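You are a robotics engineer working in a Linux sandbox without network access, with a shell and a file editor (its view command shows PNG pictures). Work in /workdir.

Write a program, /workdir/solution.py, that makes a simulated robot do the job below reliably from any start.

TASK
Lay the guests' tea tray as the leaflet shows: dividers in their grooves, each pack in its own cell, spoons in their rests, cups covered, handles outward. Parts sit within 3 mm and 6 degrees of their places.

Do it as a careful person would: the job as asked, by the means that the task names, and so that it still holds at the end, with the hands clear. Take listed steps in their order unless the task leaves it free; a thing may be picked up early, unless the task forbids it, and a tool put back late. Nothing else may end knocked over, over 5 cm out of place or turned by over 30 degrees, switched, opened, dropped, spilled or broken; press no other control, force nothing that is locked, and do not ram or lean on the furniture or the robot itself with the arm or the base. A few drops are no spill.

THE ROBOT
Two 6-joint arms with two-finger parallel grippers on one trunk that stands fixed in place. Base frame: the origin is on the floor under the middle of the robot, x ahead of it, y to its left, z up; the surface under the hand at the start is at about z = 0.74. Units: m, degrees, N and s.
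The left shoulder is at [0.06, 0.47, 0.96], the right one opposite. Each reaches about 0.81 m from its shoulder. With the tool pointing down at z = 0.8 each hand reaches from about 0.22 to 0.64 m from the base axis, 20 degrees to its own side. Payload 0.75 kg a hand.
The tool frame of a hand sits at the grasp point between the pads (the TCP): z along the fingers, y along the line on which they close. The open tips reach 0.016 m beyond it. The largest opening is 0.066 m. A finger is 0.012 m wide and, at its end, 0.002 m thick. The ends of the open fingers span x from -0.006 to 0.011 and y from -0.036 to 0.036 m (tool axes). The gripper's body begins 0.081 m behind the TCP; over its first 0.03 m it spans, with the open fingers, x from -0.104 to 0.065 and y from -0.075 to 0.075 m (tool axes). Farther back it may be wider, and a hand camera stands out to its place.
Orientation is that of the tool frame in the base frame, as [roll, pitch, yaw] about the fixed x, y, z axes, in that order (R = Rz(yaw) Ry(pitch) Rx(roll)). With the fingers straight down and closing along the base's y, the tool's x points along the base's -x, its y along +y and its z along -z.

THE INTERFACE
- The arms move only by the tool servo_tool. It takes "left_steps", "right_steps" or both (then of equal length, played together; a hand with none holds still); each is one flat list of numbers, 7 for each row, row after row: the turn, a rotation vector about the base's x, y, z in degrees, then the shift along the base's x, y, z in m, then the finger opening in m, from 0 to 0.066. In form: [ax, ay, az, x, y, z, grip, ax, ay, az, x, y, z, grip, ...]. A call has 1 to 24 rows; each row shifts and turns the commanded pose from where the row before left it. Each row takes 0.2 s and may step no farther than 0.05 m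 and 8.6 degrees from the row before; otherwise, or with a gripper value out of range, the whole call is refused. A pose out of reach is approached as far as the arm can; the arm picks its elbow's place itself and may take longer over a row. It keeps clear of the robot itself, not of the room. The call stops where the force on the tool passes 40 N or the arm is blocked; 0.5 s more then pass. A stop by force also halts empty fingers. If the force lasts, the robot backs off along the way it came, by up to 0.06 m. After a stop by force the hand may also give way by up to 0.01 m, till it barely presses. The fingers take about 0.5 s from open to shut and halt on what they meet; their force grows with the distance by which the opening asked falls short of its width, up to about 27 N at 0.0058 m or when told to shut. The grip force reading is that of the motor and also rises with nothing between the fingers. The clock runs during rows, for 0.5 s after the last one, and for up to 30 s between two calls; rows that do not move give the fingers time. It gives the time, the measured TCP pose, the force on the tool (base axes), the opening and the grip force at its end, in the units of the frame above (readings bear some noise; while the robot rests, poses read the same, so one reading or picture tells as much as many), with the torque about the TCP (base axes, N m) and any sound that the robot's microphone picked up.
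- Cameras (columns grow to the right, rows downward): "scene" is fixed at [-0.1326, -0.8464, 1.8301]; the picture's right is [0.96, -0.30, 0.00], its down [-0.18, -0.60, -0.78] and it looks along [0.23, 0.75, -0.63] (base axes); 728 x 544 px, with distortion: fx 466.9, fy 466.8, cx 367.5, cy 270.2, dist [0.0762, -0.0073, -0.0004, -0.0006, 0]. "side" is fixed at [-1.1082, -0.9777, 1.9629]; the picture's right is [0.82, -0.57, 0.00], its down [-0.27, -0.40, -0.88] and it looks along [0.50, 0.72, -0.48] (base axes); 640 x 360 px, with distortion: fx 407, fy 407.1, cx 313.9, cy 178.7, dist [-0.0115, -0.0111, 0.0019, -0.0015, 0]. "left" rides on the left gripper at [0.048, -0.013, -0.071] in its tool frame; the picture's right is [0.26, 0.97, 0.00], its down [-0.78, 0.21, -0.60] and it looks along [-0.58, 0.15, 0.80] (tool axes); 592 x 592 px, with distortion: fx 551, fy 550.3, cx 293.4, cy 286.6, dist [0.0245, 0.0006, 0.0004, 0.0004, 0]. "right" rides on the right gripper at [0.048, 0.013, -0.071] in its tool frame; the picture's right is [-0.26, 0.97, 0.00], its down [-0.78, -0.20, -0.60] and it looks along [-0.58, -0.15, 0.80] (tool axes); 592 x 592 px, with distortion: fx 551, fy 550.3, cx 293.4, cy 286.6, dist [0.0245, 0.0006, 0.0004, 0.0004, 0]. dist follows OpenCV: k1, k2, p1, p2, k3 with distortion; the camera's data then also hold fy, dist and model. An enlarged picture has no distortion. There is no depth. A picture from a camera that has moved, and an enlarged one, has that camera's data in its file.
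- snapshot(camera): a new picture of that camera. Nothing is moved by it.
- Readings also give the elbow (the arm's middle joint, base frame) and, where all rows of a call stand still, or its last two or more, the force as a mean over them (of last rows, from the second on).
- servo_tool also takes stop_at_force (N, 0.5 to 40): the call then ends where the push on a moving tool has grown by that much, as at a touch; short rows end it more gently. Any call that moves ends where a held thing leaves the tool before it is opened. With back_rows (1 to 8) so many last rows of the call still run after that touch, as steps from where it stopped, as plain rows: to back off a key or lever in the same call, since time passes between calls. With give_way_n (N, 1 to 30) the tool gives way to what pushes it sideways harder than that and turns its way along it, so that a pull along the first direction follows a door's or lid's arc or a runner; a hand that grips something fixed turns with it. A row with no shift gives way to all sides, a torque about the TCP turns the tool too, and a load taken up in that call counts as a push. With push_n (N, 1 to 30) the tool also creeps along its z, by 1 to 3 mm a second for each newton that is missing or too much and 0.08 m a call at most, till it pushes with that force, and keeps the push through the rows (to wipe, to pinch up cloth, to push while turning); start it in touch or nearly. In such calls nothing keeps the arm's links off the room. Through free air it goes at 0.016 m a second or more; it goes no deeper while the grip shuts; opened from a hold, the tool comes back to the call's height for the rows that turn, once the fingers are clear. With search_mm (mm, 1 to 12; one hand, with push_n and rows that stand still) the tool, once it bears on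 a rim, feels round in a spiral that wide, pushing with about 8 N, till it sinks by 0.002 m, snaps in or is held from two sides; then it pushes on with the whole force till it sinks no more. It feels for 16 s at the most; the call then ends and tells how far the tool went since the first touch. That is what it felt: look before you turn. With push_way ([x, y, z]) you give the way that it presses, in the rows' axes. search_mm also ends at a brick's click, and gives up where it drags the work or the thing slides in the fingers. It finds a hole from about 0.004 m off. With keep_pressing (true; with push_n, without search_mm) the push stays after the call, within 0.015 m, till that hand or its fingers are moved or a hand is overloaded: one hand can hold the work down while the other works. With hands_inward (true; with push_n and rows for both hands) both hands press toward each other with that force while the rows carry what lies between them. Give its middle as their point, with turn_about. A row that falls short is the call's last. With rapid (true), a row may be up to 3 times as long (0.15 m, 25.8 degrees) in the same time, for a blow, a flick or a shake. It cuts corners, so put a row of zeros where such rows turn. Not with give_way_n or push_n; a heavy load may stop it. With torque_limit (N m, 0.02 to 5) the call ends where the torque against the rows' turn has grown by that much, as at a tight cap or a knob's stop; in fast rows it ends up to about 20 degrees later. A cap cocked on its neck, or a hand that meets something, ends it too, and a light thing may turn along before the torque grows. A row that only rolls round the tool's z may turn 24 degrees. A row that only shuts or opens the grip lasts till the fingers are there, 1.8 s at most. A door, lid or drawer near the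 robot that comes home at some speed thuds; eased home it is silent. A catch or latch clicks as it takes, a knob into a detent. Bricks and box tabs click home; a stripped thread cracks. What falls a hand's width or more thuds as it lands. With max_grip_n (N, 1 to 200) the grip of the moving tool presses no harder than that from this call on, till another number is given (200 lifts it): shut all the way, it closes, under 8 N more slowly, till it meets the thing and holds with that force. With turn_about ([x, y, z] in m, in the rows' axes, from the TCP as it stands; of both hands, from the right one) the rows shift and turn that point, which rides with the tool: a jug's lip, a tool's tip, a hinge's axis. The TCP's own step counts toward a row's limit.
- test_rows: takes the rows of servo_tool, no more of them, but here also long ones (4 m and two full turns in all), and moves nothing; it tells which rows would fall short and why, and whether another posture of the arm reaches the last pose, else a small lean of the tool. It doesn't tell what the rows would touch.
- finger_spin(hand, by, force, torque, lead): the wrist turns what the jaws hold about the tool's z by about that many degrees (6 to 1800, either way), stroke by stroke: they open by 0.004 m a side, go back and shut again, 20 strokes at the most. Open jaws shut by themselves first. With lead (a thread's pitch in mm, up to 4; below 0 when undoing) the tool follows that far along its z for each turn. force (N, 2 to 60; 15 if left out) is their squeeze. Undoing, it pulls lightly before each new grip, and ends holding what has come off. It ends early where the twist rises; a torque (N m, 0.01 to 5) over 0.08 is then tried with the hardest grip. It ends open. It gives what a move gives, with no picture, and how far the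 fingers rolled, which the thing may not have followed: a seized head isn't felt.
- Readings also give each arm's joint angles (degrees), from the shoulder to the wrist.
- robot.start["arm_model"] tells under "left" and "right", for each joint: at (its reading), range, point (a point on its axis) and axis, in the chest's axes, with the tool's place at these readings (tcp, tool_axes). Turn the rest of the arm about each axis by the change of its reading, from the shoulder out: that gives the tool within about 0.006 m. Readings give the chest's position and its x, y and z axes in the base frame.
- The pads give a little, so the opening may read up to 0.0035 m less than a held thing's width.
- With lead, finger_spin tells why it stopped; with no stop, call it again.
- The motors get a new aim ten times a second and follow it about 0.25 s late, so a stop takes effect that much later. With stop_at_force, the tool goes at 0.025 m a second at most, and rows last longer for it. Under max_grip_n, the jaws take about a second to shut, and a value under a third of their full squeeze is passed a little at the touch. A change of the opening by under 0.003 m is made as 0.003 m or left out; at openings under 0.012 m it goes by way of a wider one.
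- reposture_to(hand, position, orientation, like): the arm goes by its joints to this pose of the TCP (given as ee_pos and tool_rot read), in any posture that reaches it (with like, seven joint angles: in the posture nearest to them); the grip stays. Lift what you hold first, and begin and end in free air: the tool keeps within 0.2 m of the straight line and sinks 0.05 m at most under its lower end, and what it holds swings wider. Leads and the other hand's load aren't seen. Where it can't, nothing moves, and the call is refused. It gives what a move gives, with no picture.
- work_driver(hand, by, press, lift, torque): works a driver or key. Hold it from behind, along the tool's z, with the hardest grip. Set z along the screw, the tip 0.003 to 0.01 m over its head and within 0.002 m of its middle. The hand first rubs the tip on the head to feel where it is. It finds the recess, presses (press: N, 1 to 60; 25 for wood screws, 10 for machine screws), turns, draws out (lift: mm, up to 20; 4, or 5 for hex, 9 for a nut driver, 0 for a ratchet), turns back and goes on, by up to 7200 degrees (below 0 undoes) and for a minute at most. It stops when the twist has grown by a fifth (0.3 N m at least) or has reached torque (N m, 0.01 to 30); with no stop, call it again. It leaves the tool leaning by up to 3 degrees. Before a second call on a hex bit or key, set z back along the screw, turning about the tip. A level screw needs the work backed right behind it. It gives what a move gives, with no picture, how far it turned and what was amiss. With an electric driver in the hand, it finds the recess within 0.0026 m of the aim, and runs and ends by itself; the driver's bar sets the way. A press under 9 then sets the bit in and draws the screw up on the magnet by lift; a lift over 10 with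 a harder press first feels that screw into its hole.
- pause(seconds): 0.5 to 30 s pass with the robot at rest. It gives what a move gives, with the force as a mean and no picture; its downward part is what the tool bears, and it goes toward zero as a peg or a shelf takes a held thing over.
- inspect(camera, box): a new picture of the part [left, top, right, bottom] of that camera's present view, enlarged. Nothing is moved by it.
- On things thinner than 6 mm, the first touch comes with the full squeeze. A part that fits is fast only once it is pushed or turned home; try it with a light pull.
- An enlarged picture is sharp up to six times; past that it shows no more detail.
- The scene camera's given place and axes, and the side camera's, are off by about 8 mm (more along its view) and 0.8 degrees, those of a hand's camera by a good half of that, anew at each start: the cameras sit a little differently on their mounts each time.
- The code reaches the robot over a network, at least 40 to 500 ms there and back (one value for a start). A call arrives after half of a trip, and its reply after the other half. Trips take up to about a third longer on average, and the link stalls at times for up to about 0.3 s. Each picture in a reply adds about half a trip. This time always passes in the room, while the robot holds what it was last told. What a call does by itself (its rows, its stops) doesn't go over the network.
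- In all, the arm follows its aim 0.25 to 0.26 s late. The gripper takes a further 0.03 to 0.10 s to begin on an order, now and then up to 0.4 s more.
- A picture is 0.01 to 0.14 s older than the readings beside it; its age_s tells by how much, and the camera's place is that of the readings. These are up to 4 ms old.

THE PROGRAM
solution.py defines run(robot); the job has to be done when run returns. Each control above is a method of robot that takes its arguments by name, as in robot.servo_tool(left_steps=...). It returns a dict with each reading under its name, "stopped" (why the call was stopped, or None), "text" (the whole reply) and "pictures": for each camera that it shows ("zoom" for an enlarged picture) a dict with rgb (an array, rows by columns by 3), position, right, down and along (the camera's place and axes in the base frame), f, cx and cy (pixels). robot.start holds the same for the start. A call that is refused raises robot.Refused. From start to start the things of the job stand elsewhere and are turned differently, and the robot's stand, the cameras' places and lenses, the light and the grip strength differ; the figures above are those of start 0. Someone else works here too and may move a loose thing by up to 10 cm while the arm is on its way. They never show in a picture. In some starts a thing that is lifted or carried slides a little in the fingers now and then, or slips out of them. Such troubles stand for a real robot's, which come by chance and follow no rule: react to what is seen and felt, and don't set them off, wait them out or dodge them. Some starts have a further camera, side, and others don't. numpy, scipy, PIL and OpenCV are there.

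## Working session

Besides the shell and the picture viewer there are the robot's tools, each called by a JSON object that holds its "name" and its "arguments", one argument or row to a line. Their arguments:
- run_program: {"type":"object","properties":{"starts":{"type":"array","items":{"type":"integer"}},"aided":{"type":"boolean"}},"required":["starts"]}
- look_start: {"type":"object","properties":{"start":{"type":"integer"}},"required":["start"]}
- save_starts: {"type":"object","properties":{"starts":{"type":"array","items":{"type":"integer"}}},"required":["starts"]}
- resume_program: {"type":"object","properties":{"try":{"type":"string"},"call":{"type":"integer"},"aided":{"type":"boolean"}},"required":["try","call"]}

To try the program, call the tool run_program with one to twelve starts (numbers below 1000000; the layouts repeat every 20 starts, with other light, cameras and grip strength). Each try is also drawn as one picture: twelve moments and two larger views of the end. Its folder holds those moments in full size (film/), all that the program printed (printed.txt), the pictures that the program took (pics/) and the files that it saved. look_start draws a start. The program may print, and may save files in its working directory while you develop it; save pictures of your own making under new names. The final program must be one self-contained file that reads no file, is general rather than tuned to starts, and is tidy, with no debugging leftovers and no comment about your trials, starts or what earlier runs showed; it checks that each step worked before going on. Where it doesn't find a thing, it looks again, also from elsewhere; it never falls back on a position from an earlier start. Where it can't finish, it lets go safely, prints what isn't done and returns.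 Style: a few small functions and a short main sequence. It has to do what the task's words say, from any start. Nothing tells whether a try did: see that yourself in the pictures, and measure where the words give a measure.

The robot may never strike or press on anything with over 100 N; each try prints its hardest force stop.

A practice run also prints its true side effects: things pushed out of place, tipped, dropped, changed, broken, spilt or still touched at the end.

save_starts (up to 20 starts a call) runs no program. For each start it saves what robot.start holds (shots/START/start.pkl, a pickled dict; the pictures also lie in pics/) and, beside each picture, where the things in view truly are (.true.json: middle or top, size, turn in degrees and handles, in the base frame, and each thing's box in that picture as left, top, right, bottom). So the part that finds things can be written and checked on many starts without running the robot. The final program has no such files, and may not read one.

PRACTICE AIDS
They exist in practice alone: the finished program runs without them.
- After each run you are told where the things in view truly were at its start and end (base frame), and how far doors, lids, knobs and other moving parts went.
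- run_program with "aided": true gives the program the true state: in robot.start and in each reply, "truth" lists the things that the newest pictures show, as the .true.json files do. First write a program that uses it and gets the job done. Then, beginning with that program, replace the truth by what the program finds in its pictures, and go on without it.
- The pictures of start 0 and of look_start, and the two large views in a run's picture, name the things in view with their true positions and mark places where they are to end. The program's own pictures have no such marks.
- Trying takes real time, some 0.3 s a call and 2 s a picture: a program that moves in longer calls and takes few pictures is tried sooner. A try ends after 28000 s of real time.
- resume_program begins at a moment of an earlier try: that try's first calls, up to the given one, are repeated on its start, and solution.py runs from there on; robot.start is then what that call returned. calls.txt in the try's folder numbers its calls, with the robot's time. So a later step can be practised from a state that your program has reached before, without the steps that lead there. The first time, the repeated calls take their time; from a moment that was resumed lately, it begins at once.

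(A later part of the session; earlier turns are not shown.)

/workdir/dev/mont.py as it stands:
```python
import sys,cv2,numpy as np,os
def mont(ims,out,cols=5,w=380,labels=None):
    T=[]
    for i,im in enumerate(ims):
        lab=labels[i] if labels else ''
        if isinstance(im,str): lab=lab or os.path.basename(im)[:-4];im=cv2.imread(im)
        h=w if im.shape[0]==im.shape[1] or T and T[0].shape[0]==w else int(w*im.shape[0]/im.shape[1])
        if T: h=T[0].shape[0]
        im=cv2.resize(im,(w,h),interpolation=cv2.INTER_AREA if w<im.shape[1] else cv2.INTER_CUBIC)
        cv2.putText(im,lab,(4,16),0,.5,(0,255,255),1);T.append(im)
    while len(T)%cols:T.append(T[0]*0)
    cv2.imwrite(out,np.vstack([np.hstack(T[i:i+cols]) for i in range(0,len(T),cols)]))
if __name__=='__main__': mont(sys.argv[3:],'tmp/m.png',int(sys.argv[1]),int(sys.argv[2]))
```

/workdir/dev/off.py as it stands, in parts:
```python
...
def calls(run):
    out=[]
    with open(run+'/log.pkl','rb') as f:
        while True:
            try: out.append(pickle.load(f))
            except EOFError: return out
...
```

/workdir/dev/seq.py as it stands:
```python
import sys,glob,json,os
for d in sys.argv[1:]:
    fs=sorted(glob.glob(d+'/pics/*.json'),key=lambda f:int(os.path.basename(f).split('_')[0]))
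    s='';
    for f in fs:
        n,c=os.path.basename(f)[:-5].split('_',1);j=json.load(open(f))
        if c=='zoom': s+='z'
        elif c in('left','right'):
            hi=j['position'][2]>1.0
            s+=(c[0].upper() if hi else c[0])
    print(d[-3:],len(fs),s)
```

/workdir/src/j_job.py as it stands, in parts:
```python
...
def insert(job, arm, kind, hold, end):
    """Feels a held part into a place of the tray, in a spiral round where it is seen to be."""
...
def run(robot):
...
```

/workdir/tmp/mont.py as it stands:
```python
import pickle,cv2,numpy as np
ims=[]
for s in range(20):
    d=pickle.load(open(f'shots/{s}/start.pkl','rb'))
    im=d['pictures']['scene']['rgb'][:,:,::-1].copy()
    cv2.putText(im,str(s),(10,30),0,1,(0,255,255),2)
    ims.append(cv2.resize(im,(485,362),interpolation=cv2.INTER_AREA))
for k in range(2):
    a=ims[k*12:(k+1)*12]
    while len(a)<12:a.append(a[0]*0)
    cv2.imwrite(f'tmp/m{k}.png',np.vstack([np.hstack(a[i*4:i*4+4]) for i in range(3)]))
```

```bash
cd /workdir; cat > dev/ep.py <<'E'
import sys,glob,os
sys.path.insert(0,'dev');from mont import mont
out=sys.argv[1];F=[];Lb=[]
for a in sys.argv[2:]:
    s,r=a.split(':');fs=sorted(glob.glob('runs/038_start%s/pics/*.png'%s),key=lambda f:int(os.path.basename(f).split('_')[0]))
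    fs=[f for f in fs if not('scene' in f or 'side' in f)]
    for part in r.split(','):
        lo,hi=map(int,(part+'-'+part).split('-')[:2])
        for i in range(lo,hi+1):F.append(fs[i]);Lb.append('%s #%d %s'%(s,i,os.path.basename(fs[i])[:-4]))
mont(F,out,6,300,Lb)
E
python3 dev/ep.py tmp/e1.png 151:47-70; python3 - <<'E'
import subprocess
for l in subprocess.run('python3 dev/seq.py runs/038_start14[3679] runs/038_start15[017]',shell=True,capture_output=True,text=True).stdout.splitlines():
    n,_,s=l.split();print(n,' '.join('%d:%s'%(i,s[i:i+10]) for i in range(20,len(s),10)))
E
```

```text
143 20:lLLLLlllzz 30:llllzzllll 40:zzlLLLLlll 50:zzzzllllzz 60:llllzzllll 70:zzlLLLLrrr 80:zzrLLLLlll 90:zzllllzzlL 100:LLLrrrrlll 110:zzzzlrrrzz 120:zzzzzzrLLL 130:Lrrrrlllzz 140:lrrrrlRRRR 150:RRRrrRRRRR 160:RRrrrrlllz 170:zlLLLLLLll 180:lzzlLLLLLL 190:LLrrrrlllz 200:zzzlrrrzzz 210:zzzzzrLLLL
146 20:lllzzllllz 30:zllllzzlLL 40:LLlllzzlll 50:lzzllllzzl 60:lllzzlLLLL 70:rrrzzrLLLL 80:lllzzllllz 90:zlLLLLlllz 100:zzzzzlrrRR 110:RRRRzzzzrr 120:rzzzzrLLLL 130:rrrzzrlllz 140:zlrrrzzrLL 150:LLLLrrrzzz 160:zzzzzrlllz 170:zzzzzzzlrR 180:RRRRRrrrzz 190:zzrLLLL
147 20:lLLLLlllzz 30:llllzzllll 40:zzlLLLLlll 50:zzzzzzzzzz 60:zzzzzzzzzz 70:lllllrrrzz 80:zzrlllzzll 90:llzzlLLLLr 100:rrzzrLLLLl 110:llzzllllzz 120:lLLLLrrrzz 130:zzzzzzrrrr 140:zzzzzzrLLL 150:Lrrrzzrlll 160:zzlrrrzzrL 170:LLLLLLllll 180:zzlLLLLLLL 190:Lrrrzzzzrr 200:rrzzzzrLLL 210:L
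149 20:lLLLLlllzz 30:zzllllzzll 40:llzzzzlLLL 50:Llllllllzz 60:llllzzllll 70:zzllllzzlL 80:LLLrrrzzrL 90:LLLlllzzll 100:llzzlLLLLr 110:rrrlllzzzz 120:lrrrrllRRR 130:RRRzzzzrrR 140:RRRRRzzzzr 150:rrrlllzzzz 160:zzlLLLLrrr 170:rlllzzlrrr 180:rRRRRRRRrr 190:rrlllzzlLL 200:LLLLLlllzz 210:lLLLLLLLrr 220:rrlllzzzzl 230:rrrzzzzzzz 240:zrLLLL
150 20:rRRRRlllzz 30:llllzzllll 40:zzlRRRRlll 50:zzllllzzll 60:llzzllllll 70:llzzlRRRRr 80:rrzzrRRRRl 90:llzzllllzz 100:lRRRRrrrzz 110:zzzzzzrrrr 120:zzzzrRRRRr 130:rrzzrrrrzz 140:rRRRRRRRRr 150:rrzzzzrrrr 160:zzzzzzrRRR 170:R
151 20:lRRRRlllzz 30:llllzzllll 40:zzlRRRRlll 50:RRRRlLLLLL 60:Llllllllzz 70:llllllllzz 80:llllzzllll 90:zzlRRRRrrr 100:zzrRRRRlll 110:zzllllzzlR 120:RRRrrrzzzz 130:rrrrzzzzzz 140:zzrRRRRrrr 150:zzrrrrzzrR 160:RRRRRRRrrr 170:zzzzzzrrrr 180:zzzzzzzzrR 190:RRR
157 20:rRRRRlllzz 30:llllzzzzll 40:llzzlRRRRl 50:llzzllllzz 60:zzllllzzll 70:llzzlRRRRr 80:rrzzrRRRRl 90:llzzllllzz 100:lRRRRrrrzz 110:zzzzrrrrzz 120:zzrRRRRrrr 130:zzrrrrzzrR 140:RRRRRRRrRR 150:RRRRrrrzzz 160:zrrrrzzzzr 170:RRRR
```

View /workdir/tmp/e1.png

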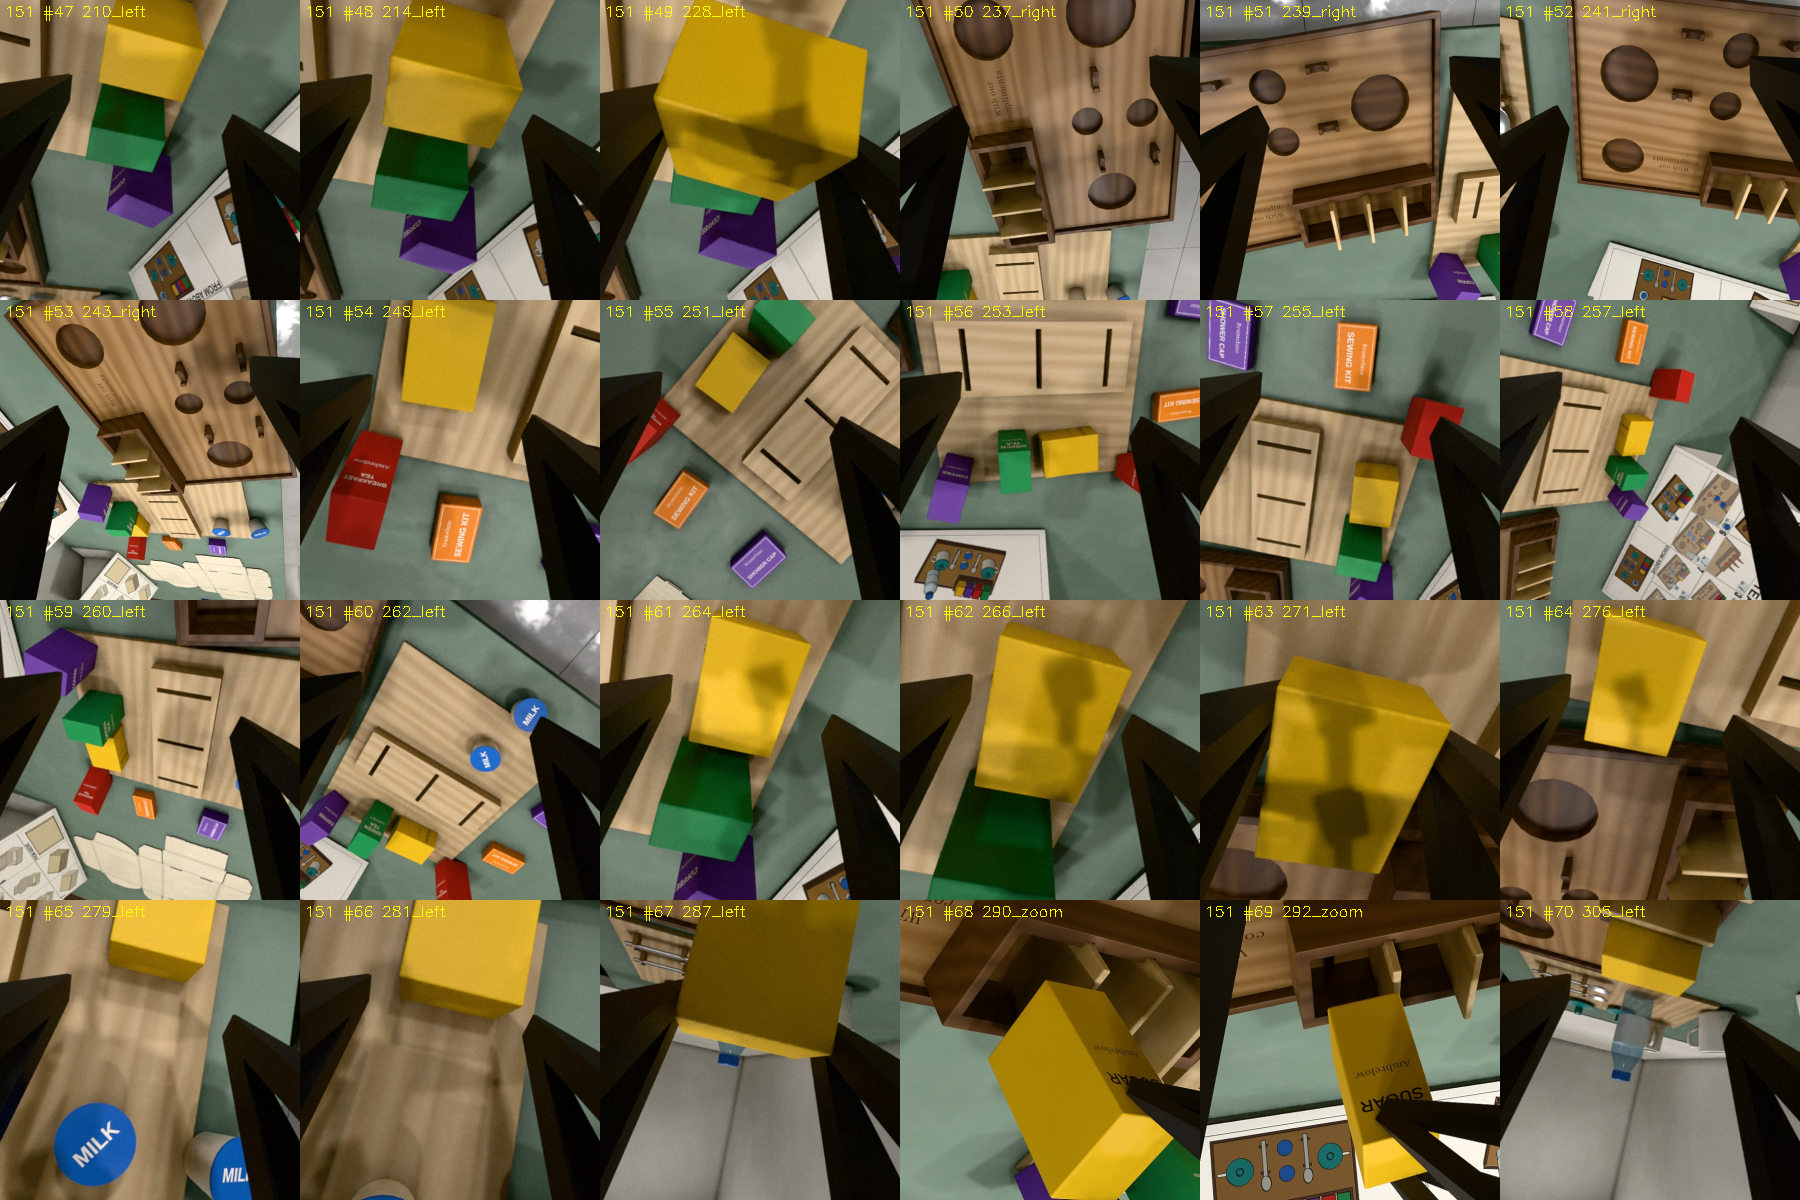

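```bash
cd /workdir; python3 dev/ep.py tmp/e2.png 143:141-147,153-156,162-163 146:106-109,114,116,118-119,178-181,186 149:125-128,133-134,137-139,145-146,177-182,188 157:144-149
```

```text
(no output)
```

```bash
cd /workdir; python3 - <<'E'
L=[l.split() for l in open('runs/038_start151/calls.txt')]
n=0
for i,l in enumerate(L):
    if 185<=i+1<=228: print(*l, end=' | ')
E
echo; ls runs/038_start151/film; for f in 210 214 228; do cat runs/038_start151/pics/${f}_left.json | cut -c1-170; echo; done; sed -n 505,600p solution.py
```

```text
185 315.7 s servo_tool | 186 315.8 s snapshot | 187 317.3 s servo_tool | 188 318.2 s servo_tool | 189 319.0 s servo_tool | 190 319.9 s servo_tool | 191 320.7 s servo_tool | 192 321.9 s servo_tool | 193 328.0 s servo_tool | 194 329.4 s servo_tool | 195 330.5 s servo_tool | 196 331.4 s reposture_to | 197 336.7 s servo_tool | 198 337.5 s reposture_to | 199 337.7 s snapshot | 200 339.1 s servo_tool | 201 340.4 s servo_tool | 202 341.2 s servo_tool | 203 342.8 s servo_tool | 204 346.2 s servo_tool | 205 347.0 s reposture_to | 206 350.9 s servo_tool | 207 351.0 s snapshot | 208 354.6 s servo_tool | 209 354.8 s snapshot | 210 356.8 s servo_tool | 211 356.9 s snapshot | 212 359.9 s servo_tool | 213 360.0 s snapshot | 214 364.6 s servo_tool | 215 365.4 s reposture_to | 216 369.0 s servo_tool | 217 369.1 s snapshot | 218 370.3 s servo_tool | 219 372.2 s servo_tool | 220 372.3 s snapshot | 221 377.0 s servo_tool | 222 377.1 s snapshot | 223 380.5 s servo_tool | 224 380.7 s snapshot | 225 383.1 s servo_tool | 226 383.2 s snapshot | 227 388.5 s servo_tool | 228 388.6 s snapshot | 
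00_0s.png
01_44s.png
02_73s.png
03_152s.png
04_217s.png
05_308s.png
06_388s.png
07_534s.png
08_738s.png
09_958s.png
10_1071s.png
11_1228s.png
{"position": [0.5938, 0.4027, 0.9401], "right": [0.9444, 0.3282, 0.0144], "down": [0.2148, -0.6501, 0.7288], "along": [0.2485, -0.6853, -0.6845], "f": 551.0, "cx": 293.4,

{"position": [0.5958, 0.3966, 0.8973], "right": [0.9447, 0.3279, 0.0064], "down": [0.2201, -0.6483, 0.7289], "along": [0.2432, -0.6871, -0.6846], "f": 551.0, "cx": 293.4,

{"position": [0.5951, 0.3925, 0.899], "right": [0.945, 0.3258, 0.0298], "down": [0.2019, -0.6526, 0.7303], "along": [0.2574, -0.6841, -0.6825], "f": 551.0, "cx": 293.4, "

    def camera(self, view, errors=None):
        return self.true(view.tool_read, errors) @ self.mount

    def jump(self, T):
        """Goes by the joints to an absolute pose, which also fixes the pose that later rows start from."""
        q = self.solve(T) + sag(self.solve(T))
        T = forward(self.side, q)
        rot, position = Rotation.from_matrix(T[:3, :3]).as_euler("xyz", degrees=True).round(1), T[:3, 3].round(4)
        with contextlib.suppress(self.robot.Refused):
            self.take(self.robot.reposture_to(hand=self.side, position=position.tolist(), orientation=rot.tolist(),
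                                              like=np.insert(q, 2, 0).tolist()))
            self.aim, self.adrift, self.wrist, self.bias = rolled(rot, position), False, q[3:], np.zeros(6)

    def row(self, T):
        """The next row toward a commanded pose, rounded so that the wrist keeps its place; and whether it arrives."""
        spin = np.degrees(untwist(T @ inv(self.aim))[:3])
        share = min(1, 8.45 / (norm(spin) + 1e-9), 0.0495 / (norm((T - self.aim)[:3, 3]) + 1e-9))
        spin = (share * spin).round(1)
        R = Rotation.from_rotvec(spin, degrees=True).as_matrix() @ self.aim[:3, :3]
        step = (share * (T - self.aim)[:3, 3] + (share == 1) * HAND * (R[:, 2] - T[:3, 2])).round(4)
        self.aim = pose(R, self.aim[:3, 3] + step)
        return [float(v) for v in (*spin, *step, self.gap)], share == 1

    def send(self, poses, **options):
        """Plays commanded poses, one a row."""
        while poses:
            rows = []
            while poses and len(rows) < 24 * 7:
                row, arrives = self.row(poses[0])
                rows, poses = rows + row, poses[int(arrives):]
            reply = self.robot.servo_tool(**{self.side + "_steps": rows}, **options)
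            self.take(reply)
            self.partner.take(reply)
            if reply["stopped"]:
                self.aim, self.adrift, self.partner.adrift = self.read, True, True
                raise Trouble(reply["stopped"], self.tool)
            if "out of reach" in reply["text"]:
                self.aim, self.adrift = forward(self.side, self.angles + sag(self.angles)), True

    def follow(self, legs, pace=1.0, touching=False):
        """Goes along legs of motor angles, taking up each joint's play. In free air it also learns from its lag."""
        poses, way = [], [self.angles]
        for waypoints in legs:
            way = np.vstack([way[-1], waypoints])
            steps = np.diff(way, axis=0)
            leads = self.lead(way[1:], np.sign(steps) * (abs(steps) > 0.05), touching)
            aims = np.minimum(way + np.vstack([leads[0], leads]), np.add(JOINT_HIGH, (5, 0.9, 5, 5, 4, 5)))
            poses, self.wrist = poses + eased(self.side, aims, pace), aims[-1, 3:]
        self.send(poses)
        if not touching:
            lag = np.clip(way[-1] - self.angles, -1.5, 1.5)
            self.learn((0.3, 0.8, 0.6, 0.2, 0.2, 0.2) * (abs(steps[-1]) > PLAY) * lag)

    def lead(self, q, directions, touching):
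        """How far the aims have to run ahead of the joints. Seeking touch, the shoulder must not fall short."""
        bias = np.maximum(self.bias, np.where(np.arange(6) == 1, 0.1, -np.inf)) if touching else self.bias
        return sag(q) + bias + PLAY * directions

    def learn(self, change):
        self.bias = np.clip(self.bias + change, -0.7, 0.5)

    def move(self, T, pace=0.5, touching=False):
        self.follow([self.solve(T)], pace, touching)

    def steps_to(self, point, target):
        """The turns of waist, shoulder and elbow that take a point of the tool to a target, and each one's way."""
        here, *near = moved(self.true(forward(self.side, self.angles + 0.01 * np.eye(4, 6, -1))), point[None])[:, 0]
        J = 100 * (np.array(near) - here)
        steps = np.linalg.solve(J.T, target - here)
        return steps, steps * [norm(J[0]), norm(J[1]), norm(np.cross(J[2], unit(J[1])))]

    def nudge(self, steps, touching=False):
        """Turns waist, shoulder and elbow a little. The wrist, which moves in jerks, keeps its aim."""
        steps = np.clip(steps, -1.5, 1.5)
        goal = self.angles[:3] + steps
        lead = self.lead(self.angles, np.r_[np.where(steps != 0, np.sign(steps), (0, 0.6, 0)), 0, 0, 0], touching)[:3]
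        self.send([forward(self.side, np.r_[goal + lead, self.wrist])])
        if not touching:
            self.learn(np.r_[0.35 * (steps != 0) * np.clip(goal - self.angles[:3], -0.4, 0.4), 0, 0, 0])

    def trim(self, point, target, tolerance, height=0.0, tries=10):
        """Lines a point of the tool up with a target, so that the shoulder alone would lower it there from a height."""
        for _ in range(tries):
            steps, ways = self.steps_to(point, target)
            steps[1], ways[1] = steps[1] * (1 - height / ways[1]), (ways[1] - height) * tolerance / (1.4 * MM)
            if (abs(ways) < tolerance).all():
                break
            self.nudge(steps * (abs(ways) > 0.7 * tolerance))

    def dip(self, point, target, depth, more=0.0):
        """Lowers a point of the tool with the shoulder alone, to a depth beyond a target and some degrees more."""
        steps, ways = self.steps_to(point, target)
        self.nudge(np.array([0, steps[1] * (1 + depth / ways[1]) + more, 0]), touching=True)

    def set_gap(self, gap, **options):
        self.gap = gap
```

View /workdir/tmp/e2.png

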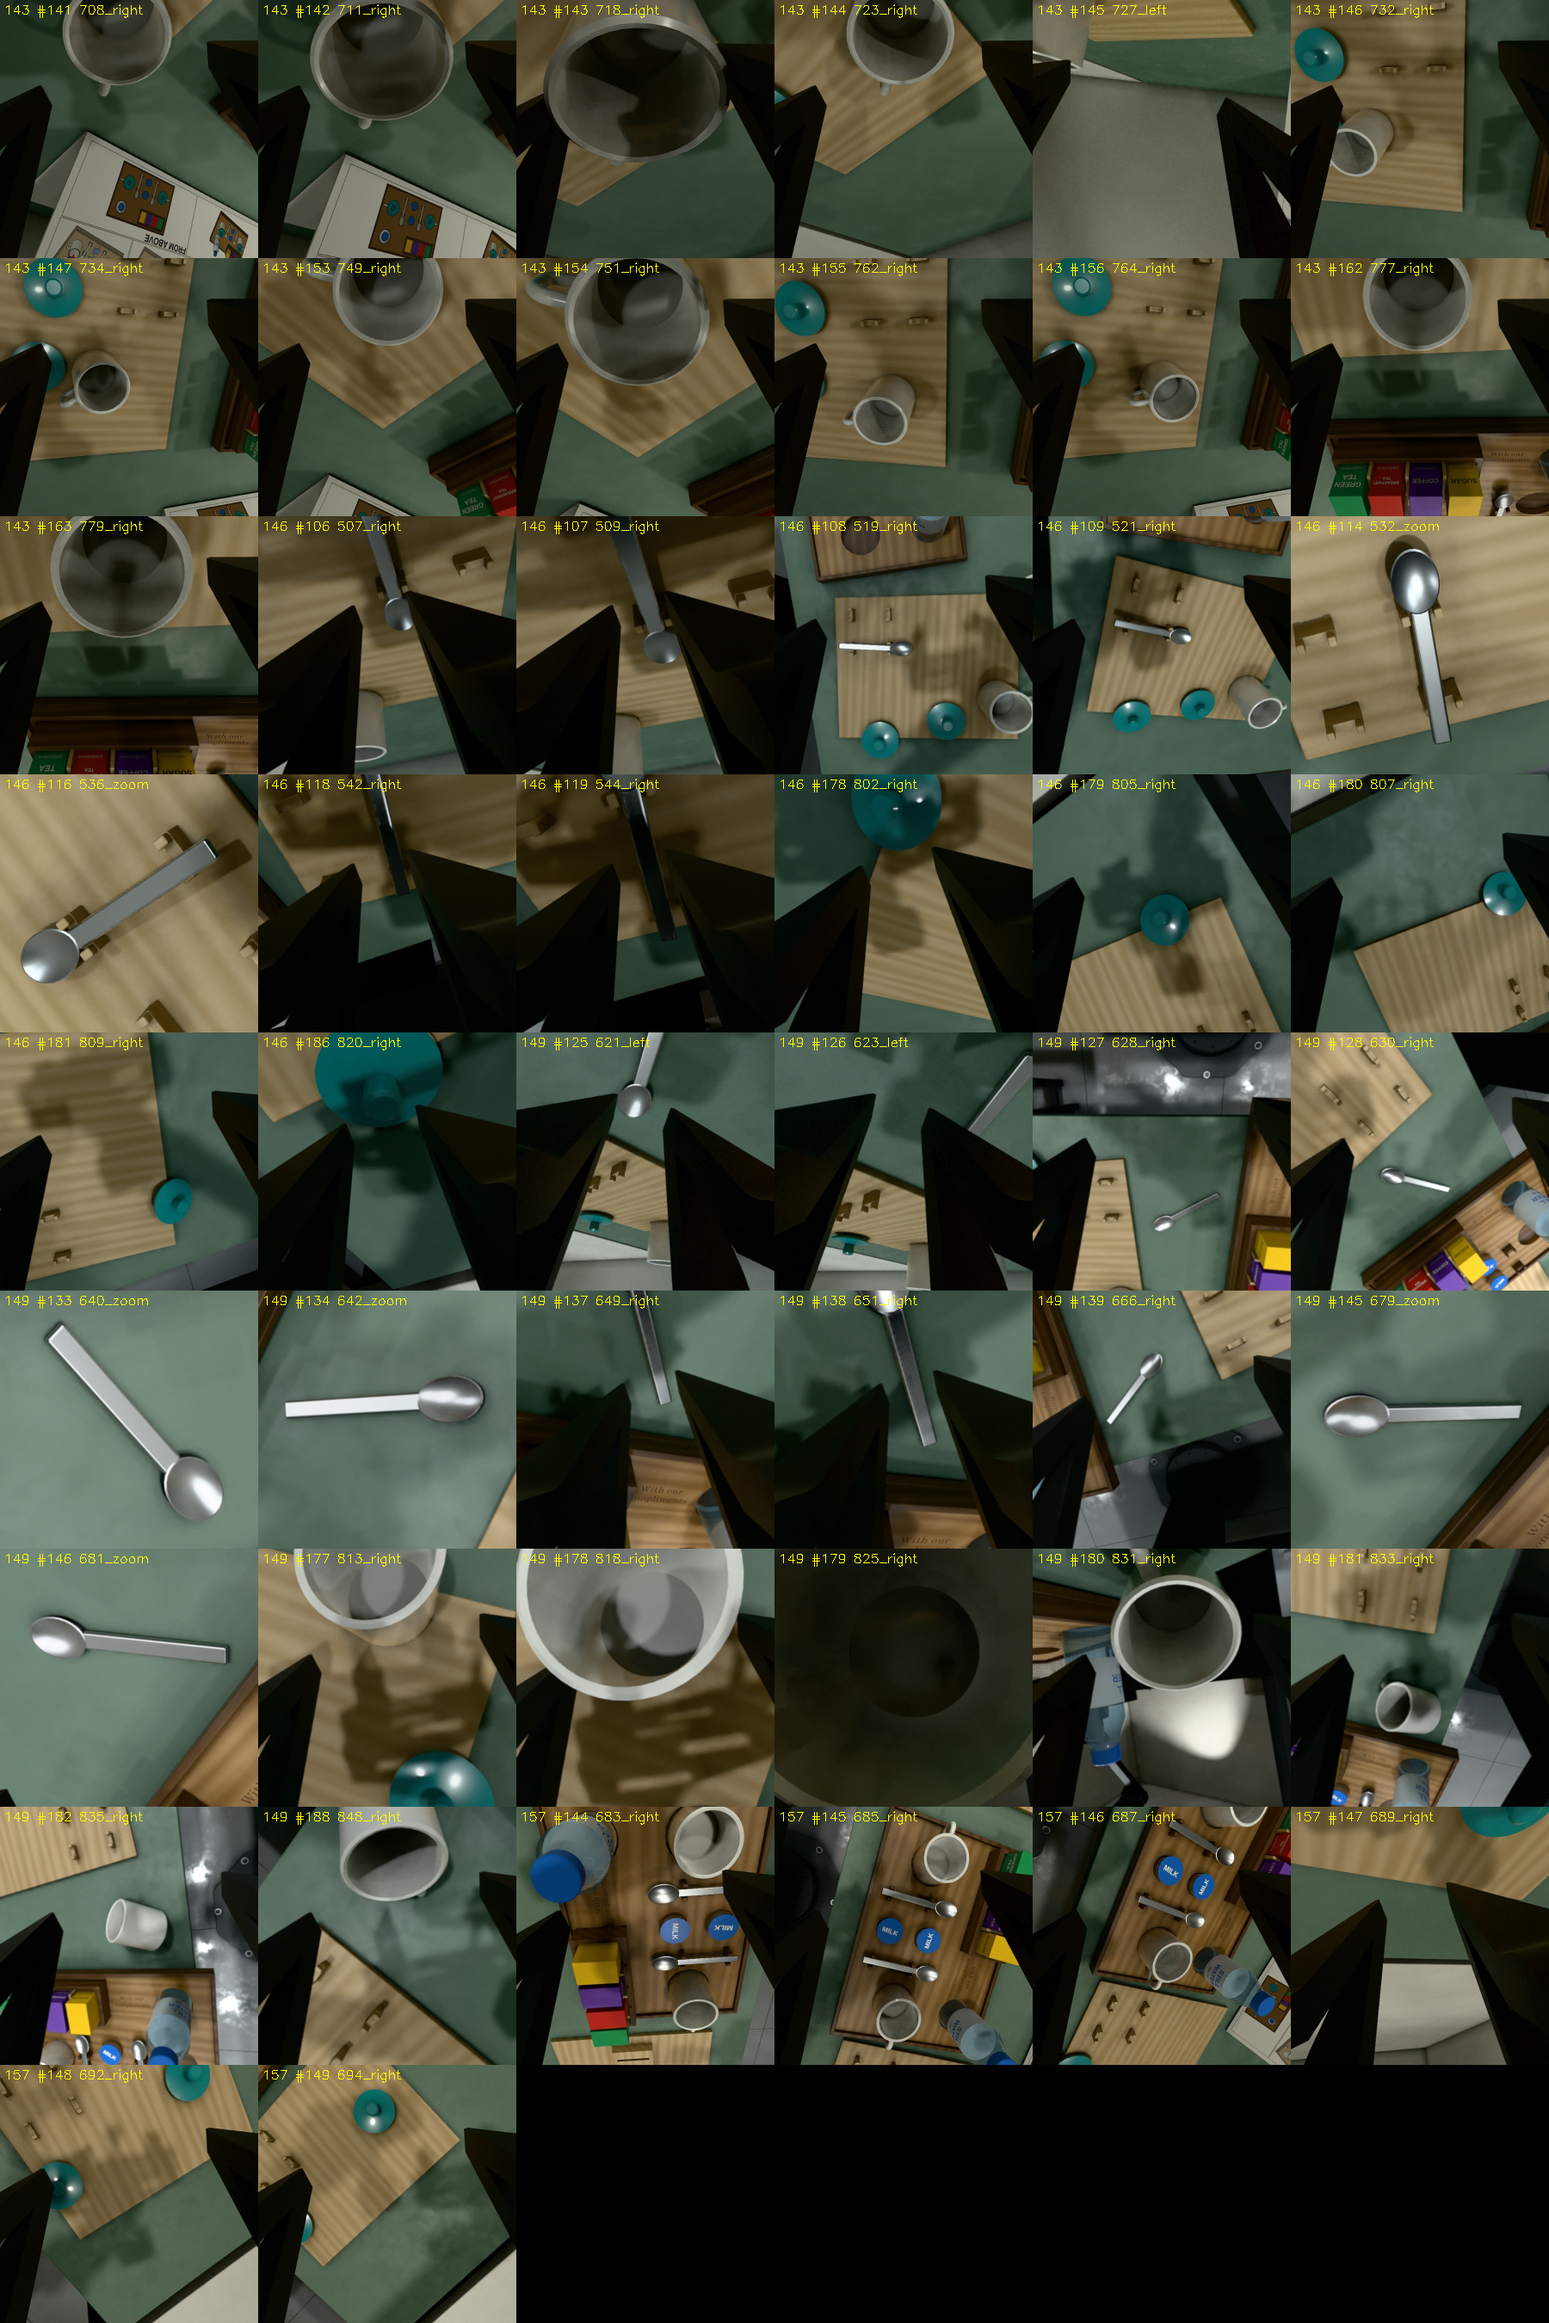

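```bash
cd /workdir; md5sum solution.py tmp/final_037.py
cat > solution.py <<'E'
def run(robot):
    print(robot.start["stopped"])
    print(robot.start["text"][:1500])
    for camera in ("scene", "left", "right"):
        robot.snapshot(camera=camera)
E
```

```text
00aec1475c9be349e2a160bed4d6f268  solution.py
00aec1475c9be349e2a160bed4d6f268  tmp/final_037.py
```

{"name": "resume_program", "arguments": {
  "try": "038_start151",
  "call": 193
}}

```text
start 151: the program ran to its end; ended at 329 s after 3 calls; force stops 0; side effects: tea sugar is still touched; picture: runs/039_start151/film.png
truly, at the start (base frame, m): tea tray middle [0.516, -0.024, 0.765], turned -89.0 degrees; divider middle [0.509, 0.38, 0.772], turned -90.0 degrees; divider middle [0.509, 0.305, 0.772], turned -90.0 degrees; divider middle [0.509, 0.23, 0.772], turned -90.0 degrees; green tea pack middle [0.614, 0.273, 0.781], turned -90.0 degrees; breakfast tea pack middle [0.649, 0.441, 0.778], turned -3.0 degrees; coffee pack middle [0.642, 0.203, 0.781], turned -110.0 degrees; sugar pack middle [0.614, 0.337, 0.781], turned -90.0 degrees; tea cup middle [0.674, -0.262, 0.779], turned -139.0 degrees; cup cover middle [0.538, -0.417, 0.762], turned -86.0 degrees; milk portion middle [0.346, 0.342, 0.758], turned -179.0 degrees; coffee spoon middle [0.437, -0.263, 0.761], turned -86.0 degrees; tea cup middle [0.62, -0.442, 0.781], turned 95.0 degrees; cup cover middle [0.452, -0.451, 0.762], turned -88.0 degrees; milk portion middle [0.415, 0.336, 0.762], turned -127.0 degrees; coffee spoon middle [0.441, -0.318, 0.761], turned -86.0 degrees
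truly, at the end (base frame, m): tea tray middle [0.416, -0.005, 0.765], turned -84.0 degrees; divider middle [0.48, 0.116, 0.784], turned -84.0 degrees; divider middle [0.484, 0.078, 0.784], turned -84.0 degrees; divider middle [0.488, 0.04, 0.784], turned -84.0 degrees; green tea pack middle [0.614, 0.273, 0.781], turned -90.0 degrees; breakfast tea pack middle [0.649, 0.441, 0.778], turned -3.0 degrees; coffee pack middle [0.642, 0.203, 0.781], turned -109.0 degrees; sugar pack middle [0.466, 0.047, 0.855], turned -86.0 degrees; tea cup middle [0.674, -0.262, 0.779], turned -139.0 degrees; cup cover middle [0.538, -0.417, 0.762], turned -86.0 degrees; milk portion middle [0.346, 0.342, 0.758], turned -179.0 degrees; coffee spoon middle [0.437, -0.263, 0.761], turned -86.0 degrees; tea cup middle [0.62, -0.442, 0.781], turned 95.0 degrees; cup cover middle [0.452, -0.451, 0.762], turned -88.0 degrees; milk portion middle [0.415, 0.336, 0.762], turned -127.0 degrees; coffee spoon middle [0.441, -0.318, 0.761], turned -86.0 degrees
None
time_s: 328.0
left_ee_pos: [0.4685, 0.0363, 0.8631]
left_tool_rot: [-176.2, 2.9, 100.7]
left_ft_force: [-15.7, 16.8, 4.0]
left_ft_torque: [0.06, -0.08, 0.02]
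left_width: 0.0475
left_grip_force: 17.3
left_joint angles: [45.1, 63.8, 0.0, 21.7, 4.8, 94.2, -34.0]
left_elbow: [0.2691, 0.261, 1.0389]
right_ee_pos: [0.2453, -0.4483, 1.0798]
right_tool_rot: [177.0, -0.1, 174.6]
right_ft_force: [-1.8, 0.3, -0.7]
right_ft_torque: [-0.03, -0.02, 0.0]
right_width: 0.066
right_grip_force: 0.0
right_joint angles: [3.5, -32.9, 0.0, 116.2, 3.0, 96.4, 9.1]
right_elbow: [-0.0529, -0.4769, 1.2438]
left joints allow a turn about the tool's z of: [140.0, -210.0]
chest position: [-0.0001, 0.0002, 0.96]
chest axes: [[1.0, 0.0, 0.0], [0.0, 1.0, 0.0], [0.0, 0.0, 1.0]]
```

{"name": "resume_program", "arguments": {
  "try": "038_start151",
  "call": 194
}}

```text
start 151: the program ran to its end; ended at 330 s after 3 calls; force stops 1, the hardest at 40 N; side effects: tea sugar is still touched; tea sugar does not stay where it was left; picture: runs/040_start151/film.png
truly, at the start (base frame, m): tea tray middle [0.516, -0.024, 0.765], turned -89.0 degrees; divider middle [0.509, 0.38, 0.772], turned -90.0 degrees; divider middle [0.509, 0.305, 0.772], turned -90.0 degrees; divider middle [0.509, 0.23, 0.772], turned -90.0 degrees; green tea pack middle [0.614, 0.273, 0.781], turned -90.0 degrees; breakfast tea pack middle [0.649, 0.441, 0.778], turned -3.0 degrees; coffee pack middle [0.642, 0.203, 0.781], turned -110.0 degrees; sugar pack middle [0.614, 0.337, 0.781], turned -90.0 degrees; tea cup middle [0.674, -0.262, 0.779], turned -139.0 degrees; cup cover middle [0.538, -0.417, 0.762], turned -86.0 degrees; milk portion middle [0.346, 0.342, 0.758], turned -179.0 degrees; coffee spoon middle [0.437, -0.263, 0.761], turned -86.0 degrees; tea cup middle [0.62, -0.442, 0.781], turned 95.0 degrees; cup cover middle [0.452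, -0.451, 0.762], turned -88.0 degrees; milk portion middle [0.415, 0.336, 0.762], turned -127.0 degrees; coffee spoon middle [0.441, -0.318, 0.761], turned -86.0 degrees
truly, at the end (base frame, m): tea tray middle [0.416, -0.005, 0.765], turned -84.0 degrees; divider middle [0.48, 0.116, 0.784], turned -84.0 degrees; divider middle [0.484, 0.078, 0.784], turned -84.0 degrees; divider middle [0.488, 0.04, 0.784], turned -84.0 degrees; green tea pack middle [0.614, 0.273, 0.781], turned -90.0 degrees; breakfast tea pack middle [0.649, 0.441, 0.778], turned -3.0 degrees; coffee pack middle [0.642, 0.203, 0.781], turned -109.0 degrees; sugar pack middle [0.472, 0.04, 0.881], turned -91.0 degrees; tea cup middle [0.674, -0.262, 0.779], turned -139.0 degrees; cup cover middle [0.538, -0.417, 0.762], turned -86.0 degrees; milk portion middle [0.346, 0.342, 0.758], turned -179.0 degrees; coffee spoon middle [0.437, -0.263, 0.761], turned -86.0 degrees; tea cup middle [0.62, -0.442, 0.781], turned 95.0 degrees; cup cover middle [0.452, -0.451, 0.762], turned -88.0 degrees; milk portion middle [0.415, 0.336, 0.762], turned -127.0 degrees; coffee spoon middle [0.441, -0.318, 0.761], turned -86.0 degrees
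stopped in row 4 (left hand): the force on the tool passed its limit at 40 N (the readings are from after the stop); the commanded pose is now the measured one
time_s: 329.4
left_ee_pos: [0.4765, 0.0236, 0.8907]
left_tool_rot: [-179.0, 7.5, 100.1]
left_ft_force: [3.4, -2.5, -1.1]
left_ft_torque: [0.03, -0.11, 0.02]
left_width: 0.0475
left_grip_force: 17.3
left_joint angles: [45.3, 62.8, 0.0, 18.6, 5.0, 93.0, -34.2]
left_elbow: [0.2671, 0.261, 1.0439]
right_ee_pos: [0.2453, -0.4483, 1.0798]
right_tool_rot: [177.0, -0.1, 174.6]
right_ft_force: [-1.8, 0.3, -0.6]
right_ft_torque: [-0.03, -0.02, 0.0]
right_width: 0.066
right_grip_force: 0.0
right_joint angles: [3.5, -32.9, 0.0, 116.2, 3.0, 96.4, 9.1]
right_elbow: [-0.0529, -0.4769, 1.2438]
left joints allow a turn about the tool's z of: [140.0, -210.0]
chest position: [-0.0001, 0.0002, 0.96]
chest axes: [[1.0, 0.0, 0.0], [0.0, 1.0, 0.0], [0.0, 0.0, 1.0]]
stops so far: 1, the hardest at 40 N
stopped in row 4 (left hand): the force on the tool passed its limit at 40 N (the readings are from after the stop); the commanded pose is now the measured one
```

```bash
cd /workdir; cp tmp/final_037.py solution.py; md5sum solution.py; ls runs/039_start151/pics runs/040_start151/pics; python3 dev/mont.py 3 600 $(ls runs/039_start151/pics/*.png | tail -3) $(ls runs/040_start151/pics/*.png | tail -3); sed -n '/^def reach_cost/,/^def possible_stops/p;/^def route/,/^def tray_costs/p' solution.py; grep -n "^JOINT_" solution.py
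```

```text
00aec1475c9be349e2a160bed4d6f268  solution.py
runs/039_start151/pics:
224_scene.json
224_scene.png
225_left.json
225_left.png
226_right.json
226_right.png

runs/040_start151/pics:
225_scene.json
225_scene.png
226_left.json
226_left.png
227_right.json
227_right.png
def reach_cost(arm, tools):
    """The cost of the arm's posture at each tool pose: infinite where it cannot work there."""
    lean = 180 - tilt(tools)
    near = (lean < 62) & (norm(tools[..., :3, 3] - HAND * tools[..., :3, 2] - shoulder(arm.side)) < UPPER + FORE + 0.02)
    T, cost = tools[near], np.full(lean.shape, np.inf, np.float32)
    q = arm.solve(T)
    room = np.min([slack(q), slack(arm.solve(T @ shift(z=-BACK))), slack(arm.solve(shift(z=0.05) @ T)) + 4], 0)
    posture = 8 / (np.maximum(room, 0) + 2) + (q[:, 3] / 90) ** 2 + 0.4 * (q[:, 5] / 120) ** 2
    cost[near] = np.where((room > 1) & (body_gap(T) > 0.062), (lean[near] / 35) ** 2 + posture, np.inf)
    return cost


def possible_stops(kind, start, vacant, tray, terrain):
def route(arm, goal, terrain, body):
    """Legs to a tool pose: up, across as low as is safe, and down. It swerves from tall things and the table's edge."""
    k, ways = np.arange(24), []
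    elbow, wrist, read = links(arm.side, np.linspace(arm.angles, arm.solve(goal), len(k)))
    straight, forearm = arm.true(read), np.linspace(elbow[:, :3, 3], wrist[:, :3, 3], 16, axis=1) - (0, 0, 0.04)
    points = np.hstack([moved(straight, body), forearm])
    for swerve in (0, -0.15, 0.15, -0.3, 0.3, -0.45, 0.45):
        aside = np.outer(swerve * np.sin(np.pi * k / k[-1]), np.cross((0, 0, 1), (goal - arm.tool)[:3, 3]))
        lack = terrain.lack(points + aside[:, None], -1) + 4 * MM
        aside[:, 2] = (lack - 0.012 * (abs(k - k[:, None]) - 1).clip(0)).max(1).clip(0)
        tools = shift(*aside.T) @ straight
        q = np.unwrap(np.vstack([arm.angles, arm.solve(tools)]), period=360, axis=0)[1:]
        risks = (tools[:, 2, 3] + 2 * (terrain.front + 0.09 - tools[:, 0, 3]).clip(0)
                 + 20 * (0.06 - body_gap(tools)).clip(0) + 0.1 * (2 - slack(q)).clip(0))
        ways.append((risks.mean() + 0.03 * abs(swerve), aside[[0, -1], 2], np.clip(q, JOINT_LOW, JOINT_HIGH)))
    _, (up, down), across = min(ways, key=lambda way: way[0])
    rise = [*arm.solve(shift(z=np.linspace(0, up, 4)[1:-1]) @ arm.tool).clip(JOINT_LOW, JOINT_HIGH), across[0]]
    fall = arm.solve(shift(z=np.linspace(down, 0, 4)[1:]) @ goal)
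    return [rise][:int(up > 0)] + [across[1:]] + [fall][:int(down > 0)]


def tray_costs(arms, trays):
97:JOINT_LOW, JOINT_HIGH = (-100, -98, 24, -125, 12, -168), (150, 69, 152, 125, 121, 168)
```

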